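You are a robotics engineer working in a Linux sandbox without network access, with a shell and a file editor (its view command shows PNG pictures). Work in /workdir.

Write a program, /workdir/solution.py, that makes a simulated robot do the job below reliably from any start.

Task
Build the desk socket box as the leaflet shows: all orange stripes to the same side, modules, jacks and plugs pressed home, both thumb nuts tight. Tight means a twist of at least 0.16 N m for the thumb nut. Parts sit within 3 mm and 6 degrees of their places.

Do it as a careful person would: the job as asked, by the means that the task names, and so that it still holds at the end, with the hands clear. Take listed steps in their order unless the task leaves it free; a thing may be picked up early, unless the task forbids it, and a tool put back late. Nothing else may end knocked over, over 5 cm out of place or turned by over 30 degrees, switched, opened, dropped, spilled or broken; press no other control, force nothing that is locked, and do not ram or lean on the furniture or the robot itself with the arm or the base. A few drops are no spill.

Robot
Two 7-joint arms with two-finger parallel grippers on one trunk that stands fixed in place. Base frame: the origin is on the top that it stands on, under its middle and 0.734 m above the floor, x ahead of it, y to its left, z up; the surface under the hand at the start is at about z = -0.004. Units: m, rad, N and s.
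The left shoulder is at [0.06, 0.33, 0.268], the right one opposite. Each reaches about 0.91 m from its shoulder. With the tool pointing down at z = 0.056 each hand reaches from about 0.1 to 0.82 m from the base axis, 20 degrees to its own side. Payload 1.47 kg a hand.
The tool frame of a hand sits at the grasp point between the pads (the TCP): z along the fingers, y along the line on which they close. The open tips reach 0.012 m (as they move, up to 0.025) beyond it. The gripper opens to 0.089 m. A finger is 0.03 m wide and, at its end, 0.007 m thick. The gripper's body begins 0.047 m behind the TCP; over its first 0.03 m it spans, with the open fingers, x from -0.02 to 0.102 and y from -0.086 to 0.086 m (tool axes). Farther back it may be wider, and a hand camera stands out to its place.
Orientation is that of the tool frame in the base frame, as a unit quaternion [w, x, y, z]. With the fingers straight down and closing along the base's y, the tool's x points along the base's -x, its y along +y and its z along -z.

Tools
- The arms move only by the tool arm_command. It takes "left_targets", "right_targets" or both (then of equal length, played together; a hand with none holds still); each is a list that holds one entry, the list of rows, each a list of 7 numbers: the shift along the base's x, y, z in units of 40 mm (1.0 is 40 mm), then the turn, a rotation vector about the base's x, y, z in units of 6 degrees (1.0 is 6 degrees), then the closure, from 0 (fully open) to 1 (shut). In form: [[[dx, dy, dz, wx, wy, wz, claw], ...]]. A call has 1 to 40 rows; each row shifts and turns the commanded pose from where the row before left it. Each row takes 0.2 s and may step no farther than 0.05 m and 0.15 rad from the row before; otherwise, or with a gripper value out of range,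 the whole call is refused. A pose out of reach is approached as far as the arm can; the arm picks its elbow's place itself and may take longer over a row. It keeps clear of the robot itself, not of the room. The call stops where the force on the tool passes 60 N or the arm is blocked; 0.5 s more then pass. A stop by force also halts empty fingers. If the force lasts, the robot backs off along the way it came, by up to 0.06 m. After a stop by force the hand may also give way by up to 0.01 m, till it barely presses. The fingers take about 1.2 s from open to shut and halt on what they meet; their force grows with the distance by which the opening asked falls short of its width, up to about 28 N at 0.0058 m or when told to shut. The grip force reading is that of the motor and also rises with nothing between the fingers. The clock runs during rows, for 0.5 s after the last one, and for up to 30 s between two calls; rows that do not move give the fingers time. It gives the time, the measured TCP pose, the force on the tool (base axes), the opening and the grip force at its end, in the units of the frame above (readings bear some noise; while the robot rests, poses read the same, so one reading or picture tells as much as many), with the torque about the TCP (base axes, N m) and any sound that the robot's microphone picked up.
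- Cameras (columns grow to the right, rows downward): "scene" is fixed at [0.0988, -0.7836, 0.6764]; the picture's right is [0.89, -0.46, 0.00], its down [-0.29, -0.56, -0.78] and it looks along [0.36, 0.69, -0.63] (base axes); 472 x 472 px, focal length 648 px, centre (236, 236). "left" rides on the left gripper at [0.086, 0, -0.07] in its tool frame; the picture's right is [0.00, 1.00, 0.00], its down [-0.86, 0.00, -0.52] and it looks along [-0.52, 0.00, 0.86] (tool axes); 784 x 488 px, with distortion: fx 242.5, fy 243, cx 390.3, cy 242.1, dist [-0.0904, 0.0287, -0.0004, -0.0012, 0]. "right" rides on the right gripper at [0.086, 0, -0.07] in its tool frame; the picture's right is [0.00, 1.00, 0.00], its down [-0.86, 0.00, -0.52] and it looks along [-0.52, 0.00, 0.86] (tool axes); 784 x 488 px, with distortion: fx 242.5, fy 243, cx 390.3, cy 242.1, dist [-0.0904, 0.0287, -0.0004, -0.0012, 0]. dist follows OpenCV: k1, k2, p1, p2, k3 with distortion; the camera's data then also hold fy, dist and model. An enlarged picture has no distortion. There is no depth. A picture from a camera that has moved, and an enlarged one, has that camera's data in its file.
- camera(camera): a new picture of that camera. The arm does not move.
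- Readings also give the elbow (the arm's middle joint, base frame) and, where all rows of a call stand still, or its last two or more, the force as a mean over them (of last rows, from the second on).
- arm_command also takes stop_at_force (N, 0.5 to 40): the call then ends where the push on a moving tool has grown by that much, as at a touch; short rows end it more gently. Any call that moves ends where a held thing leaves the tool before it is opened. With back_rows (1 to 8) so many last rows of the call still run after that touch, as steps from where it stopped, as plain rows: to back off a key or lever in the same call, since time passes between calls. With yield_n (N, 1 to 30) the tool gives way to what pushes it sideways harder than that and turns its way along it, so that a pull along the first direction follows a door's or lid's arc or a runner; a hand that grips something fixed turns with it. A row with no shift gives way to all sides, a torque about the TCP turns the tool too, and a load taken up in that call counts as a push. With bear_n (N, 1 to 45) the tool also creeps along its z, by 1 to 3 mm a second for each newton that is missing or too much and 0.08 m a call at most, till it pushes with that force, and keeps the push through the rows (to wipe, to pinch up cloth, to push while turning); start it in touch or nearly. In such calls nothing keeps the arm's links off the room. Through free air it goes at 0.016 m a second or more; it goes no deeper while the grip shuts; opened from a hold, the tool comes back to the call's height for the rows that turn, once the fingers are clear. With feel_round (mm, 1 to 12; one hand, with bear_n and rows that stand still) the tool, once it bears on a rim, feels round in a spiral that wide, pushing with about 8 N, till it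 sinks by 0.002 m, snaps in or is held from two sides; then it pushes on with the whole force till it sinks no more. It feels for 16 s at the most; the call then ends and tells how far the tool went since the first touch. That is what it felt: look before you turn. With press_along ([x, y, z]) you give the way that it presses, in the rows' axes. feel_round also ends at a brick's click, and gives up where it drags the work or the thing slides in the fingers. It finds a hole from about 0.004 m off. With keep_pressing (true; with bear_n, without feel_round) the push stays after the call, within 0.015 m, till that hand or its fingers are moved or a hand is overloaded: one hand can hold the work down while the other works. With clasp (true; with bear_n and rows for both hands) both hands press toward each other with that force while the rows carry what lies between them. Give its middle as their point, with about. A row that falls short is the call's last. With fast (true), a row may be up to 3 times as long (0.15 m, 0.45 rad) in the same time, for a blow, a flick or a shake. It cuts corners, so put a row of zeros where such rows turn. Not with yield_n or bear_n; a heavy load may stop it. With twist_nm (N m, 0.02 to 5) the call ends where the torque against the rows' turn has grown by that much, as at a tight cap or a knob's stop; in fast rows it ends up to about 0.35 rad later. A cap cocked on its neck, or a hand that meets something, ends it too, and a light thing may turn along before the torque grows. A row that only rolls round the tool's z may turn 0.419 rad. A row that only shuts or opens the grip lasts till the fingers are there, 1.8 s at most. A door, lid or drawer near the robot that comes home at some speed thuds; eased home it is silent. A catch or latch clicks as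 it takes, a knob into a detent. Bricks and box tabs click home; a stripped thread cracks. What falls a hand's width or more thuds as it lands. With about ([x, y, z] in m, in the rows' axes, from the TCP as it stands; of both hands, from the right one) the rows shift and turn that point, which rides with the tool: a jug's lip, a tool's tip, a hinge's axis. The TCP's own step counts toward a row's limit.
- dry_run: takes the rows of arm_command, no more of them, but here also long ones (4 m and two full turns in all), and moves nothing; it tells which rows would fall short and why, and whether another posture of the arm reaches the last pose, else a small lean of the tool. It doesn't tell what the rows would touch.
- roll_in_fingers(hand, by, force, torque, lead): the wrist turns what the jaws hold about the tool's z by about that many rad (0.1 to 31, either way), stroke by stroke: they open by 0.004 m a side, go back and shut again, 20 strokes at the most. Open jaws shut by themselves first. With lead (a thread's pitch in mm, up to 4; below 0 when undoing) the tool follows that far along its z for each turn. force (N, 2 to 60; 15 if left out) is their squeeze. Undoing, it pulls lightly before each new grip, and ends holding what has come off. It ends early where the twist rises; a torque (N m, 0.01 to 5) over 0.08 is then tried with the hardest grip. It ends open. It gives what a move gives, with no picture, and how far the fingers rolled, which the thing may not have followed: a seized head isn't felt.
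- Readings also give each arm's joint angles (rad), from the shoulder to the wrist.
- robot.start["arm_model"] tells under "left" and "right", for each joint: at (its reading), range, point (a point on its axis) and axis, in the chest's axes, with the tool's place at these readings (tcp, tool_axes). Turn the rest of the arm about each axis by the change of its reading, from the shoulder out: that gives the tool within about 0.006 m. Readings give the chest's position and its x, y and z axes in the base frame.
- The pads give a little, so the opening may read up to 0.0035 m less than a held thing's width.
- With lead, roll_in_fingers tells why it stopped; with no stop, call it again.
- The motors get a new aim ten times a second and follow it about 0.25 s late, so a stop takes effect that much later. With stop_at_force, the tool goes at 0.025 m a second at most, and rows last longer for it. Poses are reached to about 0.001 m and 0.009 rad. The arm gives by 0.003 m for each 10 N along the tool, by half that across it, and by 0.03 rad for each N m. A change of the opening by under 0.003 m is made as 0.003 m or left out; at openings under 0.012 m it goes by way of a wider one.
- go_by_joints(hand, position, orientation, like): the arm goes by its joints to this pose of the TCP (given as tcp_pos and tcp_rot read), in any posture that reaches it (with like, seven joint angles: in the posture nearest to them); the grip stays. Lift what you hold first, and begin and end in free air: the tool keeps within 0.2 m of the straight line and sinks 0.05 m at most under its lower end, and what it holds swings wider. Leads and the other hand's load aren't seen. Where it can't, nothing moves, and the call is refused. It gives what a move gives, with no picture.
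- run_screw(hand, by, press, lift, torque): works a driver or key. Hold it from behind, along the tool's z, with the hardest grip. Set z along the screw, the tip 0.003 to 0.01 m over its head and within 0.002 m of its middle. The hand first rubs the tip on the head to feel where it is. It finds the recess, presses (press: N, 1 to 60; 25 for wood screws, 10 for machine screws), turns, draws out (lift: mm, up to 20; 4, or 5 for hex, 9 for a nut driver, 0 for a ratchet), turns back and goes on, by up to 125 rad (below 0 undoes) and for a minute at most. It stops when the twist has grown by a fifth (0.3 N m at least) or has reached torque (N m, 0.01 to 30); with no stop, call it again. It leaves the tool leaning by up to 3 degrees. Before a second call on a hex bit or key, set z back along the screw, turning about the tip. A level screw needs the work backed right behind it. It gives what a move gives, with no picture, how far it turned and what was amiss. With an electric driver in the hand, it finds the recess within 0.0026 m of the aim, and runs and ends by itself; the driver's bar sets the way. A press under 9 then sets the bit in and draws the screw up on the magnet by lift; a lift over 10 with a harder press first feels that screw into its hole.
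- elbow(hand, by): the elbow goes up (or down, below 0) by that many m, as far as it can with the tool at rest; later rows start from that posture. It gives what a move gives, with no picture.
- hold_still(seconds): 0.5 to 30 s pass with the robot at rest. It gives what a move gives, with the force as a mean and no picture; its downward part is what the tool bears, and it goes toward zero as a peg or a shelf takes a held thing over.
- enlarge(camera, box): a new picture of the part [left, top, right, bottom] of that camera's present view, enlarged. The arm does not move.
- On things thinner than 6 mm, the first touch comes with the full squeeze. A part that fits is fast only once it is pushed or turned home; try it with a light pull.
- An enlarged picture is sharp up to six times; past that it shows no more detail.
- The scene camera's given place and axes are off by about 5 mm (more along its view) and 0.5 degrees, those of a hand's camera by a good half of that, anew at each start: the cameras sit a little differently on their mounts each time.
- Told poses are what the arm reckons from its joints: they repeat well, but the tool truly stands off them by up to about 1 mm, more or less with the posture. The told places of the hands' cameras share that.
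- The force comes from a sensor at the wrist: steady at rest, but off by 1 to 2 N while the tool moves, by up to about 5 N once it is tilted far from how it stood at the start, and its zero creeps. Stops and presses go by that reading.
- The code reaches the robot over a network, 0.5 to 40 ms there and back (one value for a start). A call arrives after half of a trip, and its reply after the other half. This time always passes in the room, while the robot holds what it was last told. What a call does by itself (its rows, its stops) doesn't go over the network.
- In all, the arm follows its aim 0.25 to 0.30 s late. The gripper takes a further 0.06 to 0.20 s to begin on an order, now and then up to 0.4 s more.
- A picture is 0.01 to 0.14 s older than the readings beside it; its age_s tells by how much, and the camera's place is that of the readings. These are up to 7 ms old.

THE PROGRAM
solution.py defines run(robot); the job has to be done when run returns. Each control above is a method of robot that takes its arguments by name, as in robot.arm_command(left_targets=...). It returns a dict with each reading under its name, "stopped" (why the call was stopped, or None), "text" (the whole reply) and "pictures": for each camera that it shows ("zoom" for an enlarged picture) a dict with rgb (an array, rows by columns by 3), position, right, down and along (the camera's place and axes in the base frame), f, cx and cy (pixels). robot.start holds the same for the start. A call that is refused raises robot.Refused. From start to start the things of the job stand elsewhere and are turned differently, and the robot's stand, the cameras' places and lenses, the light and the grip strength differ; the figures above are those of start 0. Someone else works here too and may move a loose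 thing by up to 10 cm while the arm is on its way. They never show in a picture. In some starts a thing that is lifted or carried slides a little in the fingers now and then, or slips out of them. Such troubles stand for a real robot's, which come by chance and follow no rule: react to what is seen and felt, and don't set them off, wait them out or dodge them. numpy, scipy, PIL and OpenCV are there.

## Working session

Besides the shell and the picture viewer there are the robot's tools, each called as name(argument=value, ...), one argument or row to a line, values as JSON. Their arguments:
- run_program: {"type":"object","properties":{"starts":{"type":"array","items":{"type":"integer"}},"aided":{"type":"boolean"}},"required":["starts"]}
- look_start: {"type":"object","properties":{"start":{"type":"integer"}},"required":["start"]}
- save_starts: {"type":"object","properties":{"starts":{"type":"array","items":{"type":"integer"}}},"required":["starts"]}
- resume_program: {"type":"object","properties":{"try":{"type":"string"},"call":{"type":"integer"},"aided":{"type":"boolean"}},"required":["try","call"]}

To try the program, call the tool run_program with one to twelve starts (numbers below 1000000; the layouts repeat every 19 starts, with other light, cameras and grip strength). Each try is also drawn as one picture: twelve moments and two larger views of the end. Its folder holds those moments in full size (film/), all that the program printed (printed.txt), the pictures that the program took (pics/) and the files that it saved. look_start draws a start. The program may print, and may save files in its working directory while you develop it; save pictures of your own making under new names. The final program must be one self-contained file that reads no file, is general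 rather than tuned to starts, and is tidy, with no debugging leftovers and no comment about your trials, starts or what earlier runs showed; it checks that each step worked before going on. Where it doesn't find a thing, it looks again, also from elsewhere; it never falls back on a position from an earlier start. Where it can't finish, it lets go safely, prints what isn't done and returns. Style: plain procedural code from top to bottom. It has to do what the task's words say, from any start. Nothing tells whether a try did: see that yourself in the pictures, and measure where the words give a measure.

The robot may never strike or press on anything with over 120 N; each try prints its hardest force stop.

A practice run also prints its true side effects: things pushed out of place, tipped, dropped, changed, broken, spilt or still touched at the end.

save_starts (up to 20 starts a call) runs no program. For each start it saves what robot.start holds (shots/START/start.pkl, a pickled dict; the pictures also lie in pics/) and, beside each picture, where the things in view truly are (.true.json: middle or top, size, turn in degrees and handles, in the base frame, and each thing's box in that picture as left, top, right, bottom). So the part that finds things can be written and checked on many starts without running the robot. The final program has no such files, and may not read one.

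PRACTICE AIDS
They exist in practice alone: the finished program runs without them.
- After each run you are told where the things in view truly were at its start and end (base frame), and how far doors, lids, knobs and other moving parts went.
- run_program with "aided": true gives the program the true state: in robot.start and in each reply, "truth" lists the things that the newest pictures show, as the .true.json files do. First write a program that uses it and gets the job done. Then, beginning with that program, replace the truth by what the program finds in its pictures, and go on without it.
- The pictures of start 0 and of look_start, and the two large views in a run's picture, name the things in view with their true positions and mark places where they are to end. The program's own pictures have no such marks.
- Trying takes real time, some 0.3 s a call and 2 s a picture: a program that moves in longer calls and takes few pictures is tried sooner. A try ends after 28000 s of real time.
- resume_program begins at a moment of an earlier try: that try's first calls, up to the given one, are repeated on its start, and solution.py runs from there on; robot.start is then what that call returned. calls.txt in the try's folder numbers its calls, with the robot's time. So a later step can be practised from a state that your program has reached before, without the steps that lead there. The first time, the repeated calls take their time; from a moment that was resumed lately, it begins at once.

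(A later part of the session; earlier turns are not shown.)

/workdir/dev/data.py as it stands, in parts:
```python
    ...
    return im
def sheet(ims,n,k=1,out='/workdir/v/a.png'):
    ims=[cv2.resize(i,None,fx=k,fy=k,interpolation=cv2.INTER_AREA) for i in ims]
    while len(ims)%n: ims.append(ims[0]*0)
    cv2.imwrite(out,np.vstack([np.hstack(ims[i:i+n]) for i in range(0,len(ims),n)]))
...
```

run_program(
  starts=[66,79,76,63,64,65,67,68,71,73,74,75],
)

```text
start 66: the program ran to its end; ended at 1599 s after 973 calls; force stops 0; side effects: none; picture: runs/037_start66/film.png
truly, at the start (base frame, m): socket housing middle [0.279, -0.079, 0.02], turned -89.0 degrees; end cap middle [0.237, -0.359, 0.013], turned -140.0 degrees; end cap middle [0.278, -0.549, 0.013], turned -165.0 degrees; switch module middle [0.413, 0.166, 0.01], turned 99.0 degrees; socket module middle [0.331, 0.191, 0.009], turned 152.0 degrees; socket module middle [0.429, 0.063, 0.009], turned 7.0 degrees; charging module middle [0.442, 0.272, 0.009], turned 20.0 degrees; data module middle [0.293, 0.319, 0.009], turned -82.0 degrees; phone module middle [0.186, 0.116, 0.009], turned -154.0 degrees; network jack middle [0.152, -0.113, 0.001], turned 166.0 degrees; network jack middle [0.416, 0.342, 0.001], turned 119.0 degrees; network jack middle [0.519, -0.359, 0.001], turned -73.0 degrees; network jack middle [0.36, 0.033, 0.001], turned -21.0 degrees; tablet charger middle [0.089, -0.124, 0.006], turned 25.0 degrees; power adaptor middle [0.381, -0.066, 0.008], turned -139.0 degrees; stick light middle [0.403, -0.433, 0.031], turned -99.0 degrees
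truly, at the end (base frame, m): socket housing middle [0.303, -0.095, 0.02], turned -84.0 degrees; end cap middle [0.286, 0.071, 0.019], turned 95.0 degrees; end cap middle [0.321, -0.261, 0.019], turned -84.0 degrees; switch module middle [0.29, 0.025, 0.032], turned -84.0 degrees; socket module middle [0.296, -0.023, 0.031], turned -84.0 degrees; socket module middle [0.301, -0.071, 0.031], turned -84.0 degrees; charging module middle [0.306, -0.119, 0.031], turned -84.0 degrees; data module middle [0.311, -0.166, 0.031], turned -84.0 degrees; phone module middle [0.316, -0.214, 0.031], turned -84.0 degrees; network jack middle [0.312, -0.156, 0.044], turned -84.0 degrees; network jack middle [0.314, -0.177, 0.044], turned 96.0 degrees; network jack middle [0.317, -0.203, 0.044], turned -84.0 degrees; network jack middle [0.319, -0.224, 0.044], turned 97.0 degrees; tablet charger middle [0.298, -0.023, 0.058], turned -84.0 degrees; power adaptor middle [0.303, -0.071, 0.062], turned -84.0 degrees; stick light middle [0.314, -0.117, 0.061], turned 96.0 degrees
The socket box is built.

start 79: the program ran to its end; ended at 2034 s after 1233 calls; force stops 0; side effects: none; picture: runs/037_start79/film.png
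truly, at the start (base frame, m): socket housing middle [0.325, 0.111, 0.021], turned -103.0 degrees; end cap middle [0.09, -0.016, 0.014], turned -25.0 degrees; end cap middle [0.288, -0.308, 0.014], turned -79.0 degrees; switch module middle [0.357, 0.688, 0.012], turned 175.0 degrees; socket module middle [0.185, 0.373, 0.01], turned 103.0 degrees; socket module middle [0.453, 0.357, 0.01], turned 134.0 degrees; charging module middle [0.433, 0.138, 0.01], turned 126.0 degrees; data module middle [0.29, 0.613, 0.01], turned -120.0 degrees; phone module middle [0.227, 0.248, 0.01], turned 132.0 degrees; network jack middle [0.401, 0.431, 0.002], turned -14.0 degrees; network jack middle [0.29, 0.465, 0.002], turned -28.0 degrees; network jack middle [0.428, -0.18, 0.002], turned -179.0 degrees; network jack middle [0.483, 0.202, 0.002], turned 155.0 degrees; tablet charger middle [0.214, -0.254, 0.007], turned -3.0 degrees; power adaptor middle [0.133, -0.168, 0.009], turned -155.0 degrees; stick light middle [0.347, -0.208, 0.033], turned -106.0 degrees
truly, at the end (base frame, m): socket housing middle [0.341, 0.065, 0.021], turned 170.0 degrees; end cap middle [0.177, 0.094, 0.02], turned 169.0 degrees; end cap middle [0.506, 0.036, 0.02], turned -10.0 degrees; switch module middle [0.459, 0.044, 0.034], turned 170.0 degrees; socket module middle [0.412, 0.053, 0.032], turned 170.0 degrees; socket module middle [0.365, 0.061, 0.032], turned 170.0 degrees; charging module middle [0.318, 0.069, 0.032], turned 170.0 degrees; data module middle [0.27, 0.077, 0.032], turned 170.0 degrees; phone module middle [0.223, 0.086, 0.032], turned 170.0 degrees; network jack middle [0.28, 0.074, 0.046], turned -10.0 degrees; network jack middle [0.26, 0.077, 0.045], turned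 170.0 degrees; network jack middle [0.233, 0.082, 0.045], turned 170.0 degrees; network jack middle [0.212, 0.086, 0.045], turned 170.0 degrees; tablet charger middle [0.412, 0.051, 0.06], turned 170.0 degrees; power adaptor middle [0.365, 0.059, 0.064], turned -10.0 degrees; stick light middle [0.316, 0.061, 0.062], turned 170.0 degrees
The socket box is built.

start 76: the program ran to its end; ended at 1697 s after 1067 calls; force stops 0; side effects: none; picture: runs/037_start76/film.png
truly, at the start (base frame, m): socket housing middle [0.222, -0.149, 0.023], turned -180.0 degrees; end cap middle [0.263, -0.271, 0.016], turned -37.0 degrees; end cap middle [0.339, -0.355, 0.016], turned -75.0 degrees; switch module middle [0.415, 0.382, 0.014], turned -27.0 degrees; socket module middle [0.306, -0.054, 0.012], turned 153.0 degrees; socket module middle [0.376, 0.233, 0.012], turned -103.0 degrees; charging module middle [0.319, 0.301, 0.012], turned 0.0 degrees; data module middle [0.181, 0.298, 0.012], turned 69.0 degrees; phone module middle [0.376, 0.042, 0.012], turned 166.0 degrees; network jack middle [0.275, 0.09, 0.004], turned 135.0 degrees; network jack middle [0.401, 0.297, 0.004], turned -26.0 degrees; network jack middle [0.586, -0.327, 0.004], turned -118.0 degrees; network jack middle [0.439, -0.149, 0.004], turned 30.0 degrees; tablet charger middle [0.456, -0.203, 0.009], turned 84.0 degrees; power adaptor middle [0.383, -0.042, 0.011], turned 16.0 degrees; stick light middle [0.43, -0.43, 0.035], turned -98.0 degrees
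truly, at the end (base frame, m): socket housing middle [0.288, -0.132, 0.023], turned 161.0 degrees; end cap middle [0.131, -0.077, 0.022], turned 159.0 degrees; end cap middle [0.446, -0.187, 0.022], turned -19.0 degrees; switch module middle [0.402, -0.171, 0.036], turned 161.0 degrees; socket module middle [0.356, -0.156, 0.034], turned 161.0 degrees; socket module middle [0.311, -0.14, 0.034], turned 161.0 degrees; charging module middle [0.266, -0.124, 0.034], turned 161.0 degrees; data module middle [0.22, -0.108, 0.034], turned 161.0 degrees; phone module middle [0.175, -0.092, 0.034], turned 161.0 degrees; network jack middle [0.23, -0.114, 0.047], turned -19.0 degrees; network jack middle [0.21, -0.107, 0.047], turned 160.0 degrees; network jack middle [0.184, -0.098, 0.047], turned 161.0 degrees; network jack middle [0.165, -0.091, 0.047], turned 161.0 degrees; tablet charger middle [0.356, -0.158, 0.062], turned -19.0 degrees; power adaptor middle [0.31, -0.142, 0.066], turned -19.0 degrees; stick light middle [0.263, -0.132, 0.064], turned 161.0 degrees
The socket box is built.

start 63: the program ran to its end; ended at 1458 s after 913 calls; force stops 0; side effects: none; picture: runs/037_start63/film.png
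truly, at the start (base frame, m): socket housing middle [0.296, -0.101, 0.02], turned 83.0 degrees; end cap middle [0.534, -0.407, 0.013], turned 4.0 degrees; end cap middle [0.303, -0.362, 0.013], turned 33.0 degrees; switch module middle [0.32, 0.28, 0.011], turned -5.0 degrees; socket module middle [0.3, 0.348, 0.009], turned 83.0 degrees; socket module middle [0.395, 0.18, 0.009], turned 141.0 degrees; charging module middle [0.404, 0.004, 0.009], turned 60.0 degrees; data module middle [0.629, 0.207, 0.009], turned -121.0 degrees; phone module middle [0.472, 0.097, 0.009], turned -80.0 degrees; network jack middle [0.195, 0.185, 0.002], turned -91.0 degrees; network jack middle [0.482, 0.229, 0.002], turned 98.0 degrees; network jack middle [0.168, -0.018, 0.002], turned 79.0 degrees; network jack middle [0.161, 0.078, 0.002], turned 57.0 degrees; tablet charger middle [0.208, -0.403, 0.006], turned 94.0 degrees; power adaptor middle [0.432, -0.096, 0.008], turned -58.0 degrees; stick light middle [0.394, -0.423, 0.032], turned -100.0 degrees
truly, at the end (base frame, m): socket housing middle [0.317, -0.082, 0.02], turned 89.0 degrees; end cap middle [0.321, 0.085, 0.019], turned 89.0 degrees; end cap middle [0.315, -0.249, 0.019], turned -91.0 degrees; switch module middle [0.315, -0.202, 0.033], turned 89.0 degrees; socket module middle [0.316, -0.154, 0.032], turned 89.0 degrees; socket module middle [0.317, -0.106, 0.032], turned 89.0 degrees; charging module middle [0.318, -0.058, 0.032], turned 89.0 degrees; data module middle [0.319, -0.01, 0.032], turned 89.0 degrees; phone module middle [0.319, 0.038, 0.032], turned 89.0 degrees; network jack middle [0.316, -0.02, 0.045], turned -91.0 degrees; network jack middle [0.317, 0.001, 0.045], turned 89.0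 degrees; network jack middle [0.317, 0.028, 0.045], turned -91.0 degrees; network jack middle [0.318, 0.049, 0.045], turned 89.0 degrees; tablet charger middle [0.314, -0.153, 0.059], turned -91.0 degrees; power adaptor middle [0.315, -0.106, 0.063], turned -91.0 degrees; stick light middle [0.31, -0.058, 0.061], turned -90.0 degrees
The socket box is built.

start 64: the program ran to its end; ended at 1571 s after 979 calls; force stops 1, the hardest at 82 N; side effects: none; picture: runs/037_start64/film.png
truly, at the start (base frame, m): socket housing middle [0.265, -0.114, 0.019], turned -96.0 degrees; end cap middle [0.226, -0.369, 0.012], turned -34.0 degrees; end cap middle [0.107, -0.12, 0.012], turned 166.0 degrees; switch module middle [0.499, 0.304, 0.01], turned -25.0 degrees; socket module middle [0.405, 0.024, 0.008], turned -52.0 degrees; socket module middle [0.104, -0.009, 0.008], turned -12.0 degrees; charging module middle [0.37, 0.219, 0.008], turned 110.0 degrees; data module middle [0.513, 0.154, 0.008], turned 6.0 degrees; phone module middle [0.237, 0.254, 0.008], turned 115.0 degrees; network jack middle [0.452, 0.126, 0.001], turned 7.0 degrees; network jack middle [0.155, -0.167, 0.001], turned -46.0 degrees; network jack middle [0.399, -0.102, 0.001], turned -130.0 degrees; network jack middle [0.397, -0.16, 0.001], turned 154.0 degrees; tablet charger middle [0.342, -0.275, 0.005], turned -80.0 degrees; power adaptor middle [0.236, -0.585, 0.007], turned -115.0 degrees; stick light middle [0.322, -0.494, 0.031], turned -106.0 degrees
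truly, at the end (base frame, m): socket housing middle [0.28, -0.018, 0.019], turned -91.0 degrees; end cap middle [0.276, -0.184, 0.018], turned -91.0 degrees; end cap middle [0.284, 0.149, 0.018], turned 89.0 degrees; switch module middle [0.283, 0.102, 0.032], turned -91.0 degrees; socket module middle [0.282, 0.054, 0.031], turned -91.0 degrees; socket module middle [0.28, 0.006, 0.031], turned -91.0 degrees; charging module middle [0.279, -0.042, 0.031], turned -91.0 degrees; data module middle [0.278, -0.09, 0.031], turned -91.0 degrees; phone module middle [0.277, -0.138, 0.031], turned -91.0 degrees; network jack middle [0.281, -0.079, 0.044], turned -91.0 degrees; network jack middle [0.28, -0.1, 0.044], turned -91.0 degrees; network jack middle [0.28, -0.127, 0.044], turned -91.0 degrees; network jack middle [0.279, -0.148, 0.044], turned -92.0 degrees; tablet charger middle [0.284, 0.054, 0.058], turned -91.0 degrees; power adaptor middle [0.282, 0.006, 0.062], turned -91.0 degrees; stick light middle [0.288, -0.041, 0.061], turned -91.0 degrees
The socket box is built.

start 65: the program ran to its end; ended at 1703 s after 1056 calls; force stops 0; side effects: none; picture: runs/037_start65/film.png
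truly, at the start (base frame, m): socket housing middle [0.305, -0.117, 0.025], turned -79.0 degrees; end cap middle [0.237, -0.334, 0.018], turned 51.0 degrees; end cap middle [0.642, -0.427, 0.018], turned 9.0 degrees; switch module middle [0.238, 0.125, 0.015], turned -78.0 degrees; socket module middle [0.463, 0.16, 0.014], turned -100.0 degrees; socket module middle [0.186, 0.235, 0.014], turned 28.0 degrees; charging module middle [0.457, 0.306, 0.014], turned -62.0 degrees; data module middle [0.347, 0.348, 0.014], turned -148.0 degrees; phone module middle [0.134, 0.05, 0.014], turned 7.0 degrees; network jack middle [0.415, -0.013, 0.006], turned 133.0 degrees; network jack middle [0.343, 0.102, 0.006], turned -54.0 degrees; network jack middle [0.315, 0.201, 0.006], turned 0.0 degrees; network jack middle [0.402, -0.215, 0.006], turned 143.0 degrees; tablet charger middle [0.339, -0.43, 0.011], turned 175.0 degrees; power adaptor middle [0.403, -0.567, 0.013], turned 80.0 degrees; stick light middle [0.493, -0.488, 0.036], turned -80.0 degrees
truly, at the end (base frame, m): socket housing middle [0.298, -0.11, 0.025], turned -80.0 degrees; end cap middle [0.268, 0.054, 0.024], turned 99.0 degrees; end cap middle [0.328, -0.274, 0.024], turned -80.0 degrees; switch module middle [0.276, 0.008, 0.037], turned -80.0 degrees; socket module middle [0.285, -0.039, 0.036], turned -80.0 degrees; socket module middle [0.294, -0.086, 0.036], turned -80.0 degrees; charging module middle [0.302, -0.133, 0.036], turned -80.0 degrees; data module middle [0.311, -0.181, 0.036], turned -80.0 degrees; phone module middle [0.32, -0.228, 0.036], turned -80.0 degrees; network jack middle [0.311, -0.17, 0.049], turned 101.0 degrees; network jack middle [0.315, -0.191, 0.049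], turned -80.0 degrees; network jack middle [0.32, -0.217, 0.049], turned -79.0 degrees; network jack middle [0.324, -0.238, 0.049], turned 101.0 degrees; tablet charger middle [0.287, -0.039, 0.063], turned -80.0 degrees; power adaptor middle [0.296, -0.086, 0.067], turned 100.0 degrees; stick light middle [0.31, -0.132, 0.066], turned 101.0 degrees
The socket box is built.

start 67: the program ran to its end; ended at 1590 s after 1005 calls; force stops 0; side effects: none; picture: runs/037_start67/film.png
truly, at the start (base frame, m): socket housing middle [0.34, -0.217, 0.022], turned 89.0 degrees; end cap middle [0.146, -0.431, 0.015], turned -150.0 degrees; end cap middle [0.234, -0.655, 0.015], turned -157.0 degrees; switch module middle [0.251, 0.021, 0.013], turned -13.0 degrees; socket module middle [0.49, 0.211, 0.011], turned -114.0 degrees; socket module middle [0.437, 0.106, 0.011], turned -69.0 degrees; charging module middle [0.368, 0.121, 0.011], turned -88.0 degrees; data module middle [0.444, 0.003, 0.011], turned -108.0 degrees; network jack middle [0.258, -0.232, 0.003], turned -33.0 degrees; network jack middle [0.424, -0.27, 0.003], turned 40.0 degrees; network jack middle [0.572, -0.482, 0.003], turned -158.0 degrees; network jack middle [0.466, -0.317, 0.003], turned 84.0 degrees; tablet charger middle [0.353, -0.536, 0.008], turned 77.0 degrees; power adaptor middle [0.423, -0.654, 0.01], turned 102.0 degrees; stick light middle [0.439, -0.569, 0.034], turned -92.0 degrees; thumb nut middle [0.22, -0.296, 0.002], turned 166.0 degrees
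truly, at the end (base frame, m): socket housing middle [0.34, -0.217, 0.022], turned 89.0 degrees; end cap middle [0.344, -0.051, 0.021], turned 89.0 degrees; end cap middle [0.336, -0.383, 0.021], turned -92.0 degrees; switch module middle [0.337, -0.337, 0.035], turned 89.0 degrees; socket module middle [0.338, -0.289, 0.033], turned 89.0 degrees; socket module middle [0.339, -0.241, 0.033], turned 88.0 degrees; charging module middle [0.341, -0.193, 0.033], turned 89.0 degrees; data module middle [0.342, -0.145, 0.033], turned 89.0 degrees; phone module middle [0.343, -0.097, 0.033], turned 89.0 degrees; network jack middle [0.339, -0.155, 0.046], turned 89.0 degrees; network jack middle [0.34, -0.134, 0.046], turned 89.0 degrees; network jack middle [0.341, -0.107, 0.046], turned -92.0 degrees; network jack middle [0.341, -0.086, 0.046], turned 89.0 degrees; tablet charger middle [0.336, -0.289, 0.061], turned -91.0 degrees; power adaptor middle [0.337, -0.24, 0.065], turned -92.0 degrees; stick light middle [0.333, -0.192, 0.063], turned -91.0 degrees
The socket box is built.

start 68: the program ran to its end; ended at 1457 s after 901 calls; force stops 0; side effects: none; picture: runs/037_start68/film.png
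truly, at the start (base frame, m): socket housing middle [0.305, -0.181, 0.025], turned 94.0 degrees; end cap middle [0.376, -0.133, 0.018], turned 1.0 degrees; end cap middle [0.272, -0.535, 0.018], turned 85.0 degrees; switch module middle [0.326, 0.067, 0.016], turned 94.0 degrees; socket module middle [0.096, 0.032, 0.014], turned 12.0 degrees; socket module middle [0.514, 0.348, 0.014], turned -153.0 degrees; charging module middle [0.502, 0.228, 0.014], turned 86.0 degrees; data module middle [0.405, 0.077, 0.014], turned -135.0 degrees; network jack middle [0.437, -0.157, 0.006], turned 30.0 degrees; network jack middle [0.166, -0.13, 0.006], turned -105.0 degrees; network jack middle [0.184, 0.06, 0.006], turned 77.0 degrees; network jack middle [0.178, -0.294, 0.006], turned -119.0 degrees; tablet charger middle [0.319, -0.454, 0.011], turned -89.0 degrees; power adaptor middle [0.408, -0.239, 0.013], turned 32.0 degrees; stick light middle [0.439, -0.534, 0.037], turned -85.0 degrees; thumb nut middle [0.397, -0.04, 0.005], turned 150.0 degrees
truly, at the end (base frame, m): socket housing middle [0.301, -0.178, 0.025], turned 95.0 degrees; end cap middle [0.285, -0.013, 0.024], turned 95.0 degrees; end cap middle [0.316, -0.344, 0.024], turned -85.0 degrees; switch module middle [0.312, -0.297, 0.038], turned 95.0 degrees; socket module middle [0.307, -0.249, 0.036], turned 95.0 degrees; socket module middle [0.303, -0.202, 0.036], turned 95.0 degrees; charging module middle [0.298, -0.154, 0.036], turned 95.0 degrees; data module middle [0.294, -0.106, 0.036], turned 95.0 degrees; phone module middle [0.29, -0.058, 0.036], turned 95.0 degrees; network jack middle [0.293, -0.117, 0.049], turned 96.0 degrees; network jack middle [0.291, -0.096, 0.05], turned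 95.0 degrees; network jack middle [0.289, -0.069, 0.05], turned -85.0 degrees; network jack middle [0.287, -0.048, 0.049], turned -85.0 degrees; tablet charger middle [0.305, -0.25, 0.064], turned -85.0 degrees; power adaptor middle [0.301, -0.202, 0.068], turned -85.0 degrees; stick light middle [0.291, -0.154, 0.067], turned 96.0 degrees
The socket box is built.

start 71: the program ran to its end; ended at 1643 s after 981 calls; force stops 0; side effects: none; picture: runs/037_start71/film.png
truly, at the start (base frame, m): socket housing middle [0.191, -0.153, 0.02], turned -99.0 degrees; end cap middle [0.303, -0.307, 0.013], turned 89.0 degrees; end cap middle [0.407, -0.622, 0.013], turned 129.0 degrees; switch module middle [0.583, 0.144, 0.011], turned 30.0 degrees; socket module middle [0.207, 0.122, 0.009], turned -176.0 degrees; socket module middle [0.305, 0.307, 0.009], turned 123.0 degrees; charging module middle [0.342, 0.054, 0.009], turned 104.0 degrees; data module middle [0.447, 0.062, 0.009], turned 132.0 degrees; phone module middle [0.321, 0.173, 0.009], turned 130.0 degrees; network jack middle [0.338, -0.19, 0.002], turned -89.0 degrees; network jack middle [0.452, 0.187, 0.002], turned -174.0 degrees; network jack middle [0.41, -0.184, 0.002], turned -153.0 degrees; network jack middle [0.342, -0.143, 0.002], turned -92.0 degrees; tablet charger middle [0.208, -0.467, 0.006], turned -111.0 degrees; power adaptor middle [0.285, -0.43, 0.013], turned -83.0 degrees; stick light middle [0.405, -0.523, 0.032], turned -83.0 degrees
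truly, at the end (base frame, m): socket housing middle [0.273, -0.014, 0.02], turned -87.0 degrees; end cap middle [0.265, 0.152, 0.019], turned 93.0 degrees; end cap middle [0.281, -0.181, 0.019], turned -87.0 degrees; switch module middle [0.267, 0.105, 0.033], turned -87.0 degrees; socket module middle [0.27, 0.058, 0.032], turned -87.0 degrees; socket module middle [0.272, 0.01, 0.032], turned -87.0 degrees; charging module middle [0.274, -0.038, 0.032], turned -87.0 degrees; data module middle [0.276, -0.086, 0.032], turned -87.0 degrees; phone module middle [0.278, -0.134, 0.032], turned -87.0 degrees; network jack middle [0.278, -0.076, 0.045], turned -87.0 degrees; network jack middle [0.279, -0.097, 0.045], turned 92.0 degrees; network jack middle [0.28, -0.124, 0.045], turned 93.0 degrees; network jack middle [0.281, -0.145, 0.045], turned 92.0 degrees; tablet charger middle [0.272, 0.058, 0.059], turned -87.0 degrees; power adaptor middle [0.274, 0.01, 0.063], turned 93.0 degrees; stick light middle [0.282, -0.038, 0.061], turned -87.0 degrees
The socket box is built.

start 73: the program ran to its end; ended at 1614 s after 987 calls; force stops 1, the hardest at 60 N; side effects: none; picture: runs/037_start73/film.png
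truly, at the start (base frame, m): socket housing middle [0.315, -0.078, 0.026], turned -75.0 degrees; end cap middle [0.399, -0.468, 0.019], turned -53.0 degrees; end cap middle [0.368, -0.372, 0.019], turned -30.0 degrees; switch module middle [0.391, 0.407, 0.017], turned -44.0 degrees; socket module middle [0.484, 0.208, 0.015], turned 82.0 degrees; socket module middle [0.105, -0.073, 0.015], turned -143.0 degrees; charging module middle [0.394, 0.075, 0.015], turned -64.0 degrees; data module middle [0.159, 0.138, 0.015], turned 69.0 degrees; phone module middle [0.176, -0.017, 0.015], turned -16.0 degrees; network jack middle [0.14, -0.254, 0.007], turned -47.0 degrees; network jack middle [0.237, 0.241, 0.007], turned 162.0 degrees; network jack middle [0.422, -0.151, 0.007], turned 165.0 degrees; network jack middle [0.349, 0.245, 0.007], turned -24.0 degrees; tablet charger middle [0.175, -0.139, 0.012], turned 102.0 degrees; power adaptor middle [0.304, -0.555, 0.014], turned 71.0 degrees; stick light middle [0.493, -0.405, 0.038], turned -77.0 degrees
truly, at the end (base frame, m): socket housing middle [0.319, -0.082, 0.026], turned -76.0 degrees; end cap middle [0.36, -0.244, 0.025], turned -76.0 degrees; end cap middle [0.277, 0.079, 0.025], turned 103.0 degrees; switch module middle [0.289, 0.034, 0.039], turned -76.0 degrees; socket module middle [0.301, -0.012, 0.037], turned -76.0 degrees; socket module middle [0.313, -0.059, 0.037], turned -76.0 degrees; charging module middle [0.324, -0.106, 0.037], turned -76.0 degrees; data module middle [0.336, -0.152, 0.037], turned -76.0 degrees; phone module middle [0.348, -0.199, 0.037], turned -76.0 degrees; network jack middle [0.336, -0.141, 0.05], turned 104.0 degrees; network jack middle [0.341, -0.162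, 0.05], turned -76.0 degrees; network jack middle [0.348, -0.188, 0.05], turned -76.0 degrees; network jack middle [0.353, -0.208, 0.05], turned -76.0 degrees; tablet charger middle [0.303, -0.012, 0.065], turned -76.0 degrees; power adaptor middle [0.314, -0.058, 0.069], turned -76.0 degrees; stick light middle [0.333, -0.105, 0.068], turned -75.0 degrees
The socket box is built.

start 74: the program ran to its end; ended at 1461 s after 932 calls; force stops 0; side effects: none; picture: runs/037_start74/film.png
truly, at the start (base frame, m): socket housing middle [0.299, 0.056, 0.019], turned -102.0 degrees; end cap middle [0.205, 0.187, 0.012], turned -103.0 degrees; end cap middle [0.26, -0.191, 0.012], turned -113.0 degrees; switch module middle [0.494, 0.351, 0.009], turned -108.0 degrees; socket module middle [0.114, 0.179, 0.008], turned 141.0 degrees; socket module middle [0.399, 0.369, 0.008], turned -24.0 degrees; charging module middle [0.192, 0.419, 0.008], turned -87.0 degrees; data module middle [0.457, 0.478, 0.008], turned 61.0 degrees; phone module middle [0.438, 0.2, 0.008], turned -8.0 degrees; network jack middle [0.382, 0.291, 0.0], turned -127.0 degrees; network jack middle [0.348, 0.395, 0.0], turned -63.0 degrees; network jack middle [0.384, -0.085, 0.0], turned 8.0 degrees; network jack middle [0.569, 0.27, 0.0], turned 166.0 degrees; tablet charger middle [0.117, -0.147, 0.005], turned -149.0 degrees; power adaptor middle [0.413, -0.344, 0.007], turned -176.0 degrees; stick light middle [0.315, -0.302, 0.03], turned -104.0 degrees
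truly, at the end (base frame, m): socket housing middle [0.295, 0.052, 0.019], turned -103.0 degrees; end cap middle [0.334, 0.214, 0.018], turned 76.0 degrees; end cap middle [0.258, -0.11, 0.018], turned -103.0 degrees; switch module middle [0.323, 0.168, 0.031], turned -103.0 degrees; socket module middle [0.312, 0.122, 0.03], turned -103.0 degrees; socket module middle [0.301, 0.075, 0.03], turned -103.0 degrees; charging module middle [0.29, 0.028, 0.03], turned -103.0 degrees; data module middle [0.279, -0.018, 0.03], turned -103.0 degrees; phone module middle [0.268, -0.065, 0.03], turned -103.0 degrees; network jack middle [0.283, -0.009, 0.043], turned -103.0 degrees; network jack middle [0.279, -0.029, 0.043], turned -103.0 degrees; network jack middle [0.272, -0.055, 0.044], turned -103.0 degrees; network jack middle [0.268, -0.076, 0.043], turned 77.0 degrees; tablet charger middle [0.314, 0.122, 0.057], turned -103.0 degrees; power adaptor middle [0.303, 0.075, 0.061], turned -103.0 degrees; stick light middle [0.298, 0.027, 0.06], turned 77.0 degrees
The socket box is built.

start 75: the program ran to its end; ended at 1572 s after 964 calls; force stops 0; side effects: none; picture: runs/037_start75/film.png
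truly, at the start (base frame, m): socket housing middle [0.357, -0.16, 0.022], turned -87.0 degrees; end cap middle [0.265, -0.466, 0.015], turned -25.0 degrees; end cap middle [0.258, -0.242, 0.015], turned -68.0 degrees; switch module middle [0.344, 0.243, 0.012], turned 17.0 degrees; socket module middle [0.478, -0.104, 0.011], turned 58.0 degrees; socket module middle [0.301, 0.157, 0.011], turned -76.0 degrees; charging module middle [0.243, 0.242, 0.011], turned 165.0 degrees; data module middle [0.436, 0.407, 0.011], turned 58.0 degrees; phone module middle [0.138, 0.078, 0.011], turned -168.0 degrees; network jack middle [0.462, 0.1, 0.003], turned 110.0 degrees; network jack middle [0.48, 0.214, 0.003], turned 87.0 degrees; network jack middle [0.466, -0.002, 0.003], turned 171.0 degrees; network jack middle [0.225, -0.107, 0.003], turned -150.0 degrees; tablet charger middle [0.662, -0.398, 0.008], turned -133.0 degrees; power adaptor middle [0.452, -0.16, 0.01], turned 22.0 degrees; stick light middle [0.501, -0.466, 0.033], turned -83.0 degrees
truly, at the end (base frame, m): socket housing middle [0.355, -0.162, 0.022], turned -88.0 degrees; end cap middle [0.362, -0.328, 0.021], turned -87.0 degrees; end cap middle [0.348, 0.005, 0.021], turned 92.0 degrees; switch module middle [0.35, -0.042, 0.034], turned -88.0 degrees; socket module middle [0.352, -0.09, 0.033], turned -88.0 degrees; socket module middle [0.354, -0.138, 0.033], turned -88.0 degrees; charging module middle [0.356, -0.186, 0.033], turned -88.0 degrees; data module middle [0.357, -0.234, 0.033], turned -88.0 degrees; phone module middle [0.359, -0.282, 0.033], turned -88.0 degrees; network jack middle [0.359, -0.224, 0.046], turned 93.0 degrees; network jack middle [0.36, -0.245, 0.046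], turned 93.0 degrees; network jack middle [0.361, -0.272, 0.046], turned -88.0 degrees; network jack middle [0.362, -0.293, 0.046], turned 92.0 degrees; tablet charger middle [0.354, -0.091, 0.061], turned -88.0 degrees; power adaptor middle [0.356, -0.138, 0.064], turned 92.0 degrees; stick light middle [0.364, -0.186, 0.063], turned 92.0 degrees
The socket box is built.
```

```bash
cd /workdir && cp -r src src_037 && dev/B 037; ls runs/037_start66 runs/037_start66/z | head -40
```

```text
start63: 455 SLID:yellow jack; 476 felt:yellow jack; 547 felt:green jack; 658 SLID:red jack x2; 737 felt:red jack; 792 felt:end cap x2; 1437 felt:stick light; 1458 END cpu 153
start64: 543 felt:green jack; 660 SLID:red jack x2; 730 felt:red jack; 819 felt:end cap; 830 end cap needs another grasp; 1544 SLID:stick light; 1571 END cpu 159
start65: 427 SLID:yellow jack; 441 felt:yellow jack; 652 SLID:red jack; 781 felt:end cap; 847 SLID:end cap; 860 felt:end cap; 881 thumb nut slipped out of fingers; 896 right arm didn't arrive: None; 933 thumb nut slipped out of fingers; 953 SLID:thumb nut; 1523 adaptor slipped out of fingers x2; 1578 SLID:adaptor; 1661 SLID:stick light; 1673 felt:stick light; 1702 END cpu 237
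start66: 195 red socket isn't where it was; 225 SLID:red socket; 266 SLID:charging; 512 SLID:green jack; 549 felt:green jack; 688 SLID:red jack; 812 felt:end cap x2; 1449 SLID:charger; 1565 SLID:stick light x2; 1599 END cpu 185
start67: 130 felt:switch; 336 SLID:phone; 534 felt:green jack; 677 SLID:red jack; 716 felt:red jack; 772 end cap slipped out of fingers; 791 SLID:end cap; 804 felt:end cap x2; 842 SLID:end cap; 854 felt:end cap; 1458 adaptor slipped out of fingers; 1552 SLID:stick light; 1571 felt:stick light; 1590 END cpu 176
start68: 96 switch isn't where it was; 541 SLID:green jack; 586 felt:green jack; 610 SLID:purple jack; 656 felt:purple jack; 686 SLID:red jack; 730 felt:red jack; 780 felt:end cap; 1438 felt:stick light; 1456 END cpu 145
start71: 410 felt:data; 601 SLID:green jack; 667 SLID:purple jack; 768 SLID:red jack; 845 felt:red jack; 1437 SLID:charger; 1567 felt:adaptor; 1598 SLID:stick light; 1621 felt:stick light; 1642 END cpu 224
start73: 179 red socket isn't where it was; 371 SLID:yellow jack x2; 510 felt:green jack; 545 SLID:purple jack; 785 felt:end cap x2; 1464 felt:stick light x6; 1543 stick light didn't go in; 1583 SLID:stick light x2; 1614 END cpu 176
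start74: 391 SLID:yellow jack; 573 felt:purple jack; 628 SLID:red jack; 720 felt:end cap; 1263 found no clear way for right arm; 1329 SLID:adaptor; 1378 SLID:stick light; 1407 felt:stick light; 1410 heard: pop x2; 1461 END cpu 173
start75: 411 heard: thud ; 411 yellow jack slipped out of fingers; 498 SLID:yellow jack; 554 SLID:green jack; 595 felt:green jack; 698 SLID:purple jack; 766 SLID:red jack; 844 felt:end cap x2; 1384 SLID:charger; 1464 SLID:adaptor x2; 1571 END cpu 177
start76: 157 housing isn't where it seemed to be; 532 SLID:yellow jack; 577 SLID:green jack x2; 694 SLID:purple jack; 923 felt:end cap x2; 1619 SLID:stick light; 1637 felt:stick light x4; 1696 END cpu 167
start79: 179 SLID:white socket; 256 red socket slipped out of fingers; 437 SLID:yellow jack; 581 SLID:purple jack; 662 SLID:red jack; 754 found no way to press end cap; 835 felt:end cap; 847 found no clear way for right arm; 857 end cap needs another grasp; 874 SLID:end cap; 1095 housing isn't where it was; 1115 housing isn't where it seemed to be; 1256 housing isn't where it was; 1275 housing isn't where it seemed to be; 1681 housing isn't where it was; 1700 housing isn't where it seemed to be; 1771 housing isn't where it was; 1789 housing isn't where it seemed to be; 1834 SLID:charger; 2034 END cpu 335
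runs/037_start66:
calls.txt
film
film.png
log.txt
pics
printed.txt
solution.py
state
views.pkl
z

runs/037_start66/z:
001.jpg
002.jpg
003.jpg
004.jpg
005.jpg
006.jpg
007.jpg
008.jpg
009.jpg
010.jpg
011.jpg
012.jpg
013.jpg
014.jpg
015.jpg
016.jpg
017.jpg
018.jpg
019.jpg
020.jpg
021.jpg
022.jpg
023.jpg
024.jpg
025.jpg
026.jpg
027.jpg
```

View /workdir/runs/037_start66/film.png

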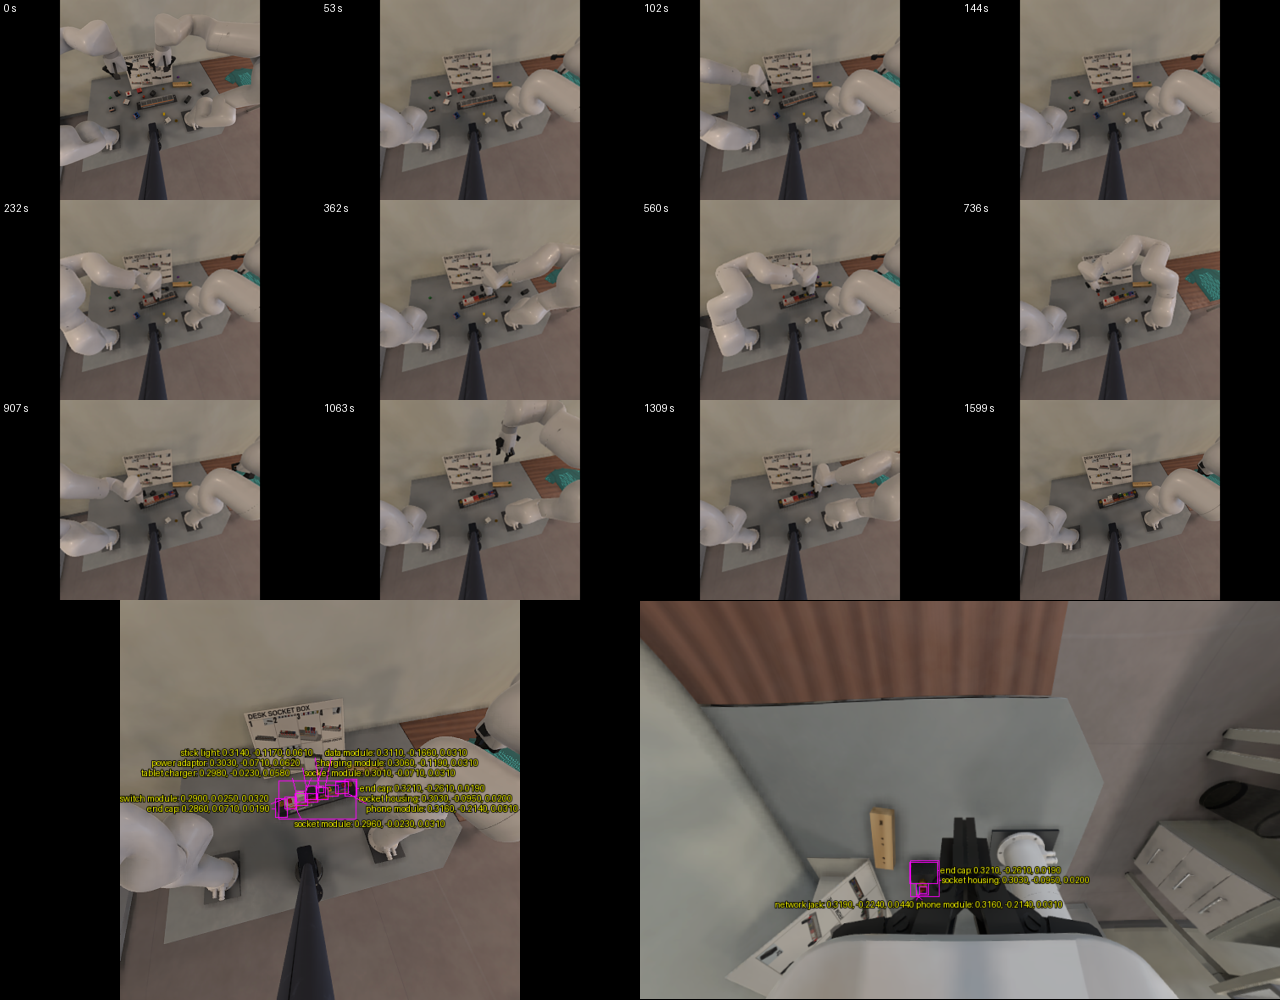

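```bash
cd /workdir && cat > dev/E <<'EOF'
#!/usr/bin/env python3
"""dev/E RUN [first] [count]: sheet of the end close-ups -> v/a.png"""
import sys, glob, cv2, numpy as np
run = sys.argv[1]; first = int(sys.argv[2]) if len(sys.argv) > 2 else 0; count = int(sys.argv[3]) if len(sys.argv) > 3 else 6
rows = []
for d in sorted(glob.glob("/workdir/runs/%s_start*" % run))[first:first+count]:
    fs = sorted(glob.glob(d + "/z/*.jpg"))[-2:]
    ims = []
    for f in fs:
        im = cv2.imread(f); s = min(480 / im.shape[1], 400 / im.shape[0]); im = cv2.resize(im, None, fx=s, fy=s, interpolation=cv2.INTER_AREA)
        pad = np.zeros((400, 480, 3), np.uint8); pad[:im.shape[0], :im.shape[1]] = im
        pad = np.clip(pad.astype(float) * 1.5, 0, 255).astype(np.uint8)
        cv2.putText(pad, d.split("start")[-1], (5, 25), 0, 0.8, (0, 255, 255), 2); ims.append(pad)
    rows.append(np.hstack(ims))
if len(rows) % 2: rows.append(np.zeros_like(rows[0]))
cv2.imwrite("/workdir/v/a.png", np.vstack([np.hstack(rows[i:i+2]) for i in range(0, len(rows), 2)]))
EOF
chmod +x dev/E; dev/E 037 0 6; cp v/a.png v/e1.png; dev/E 037 6 6; cp v/a.png v/e2.png
```

```text
(no output)
```

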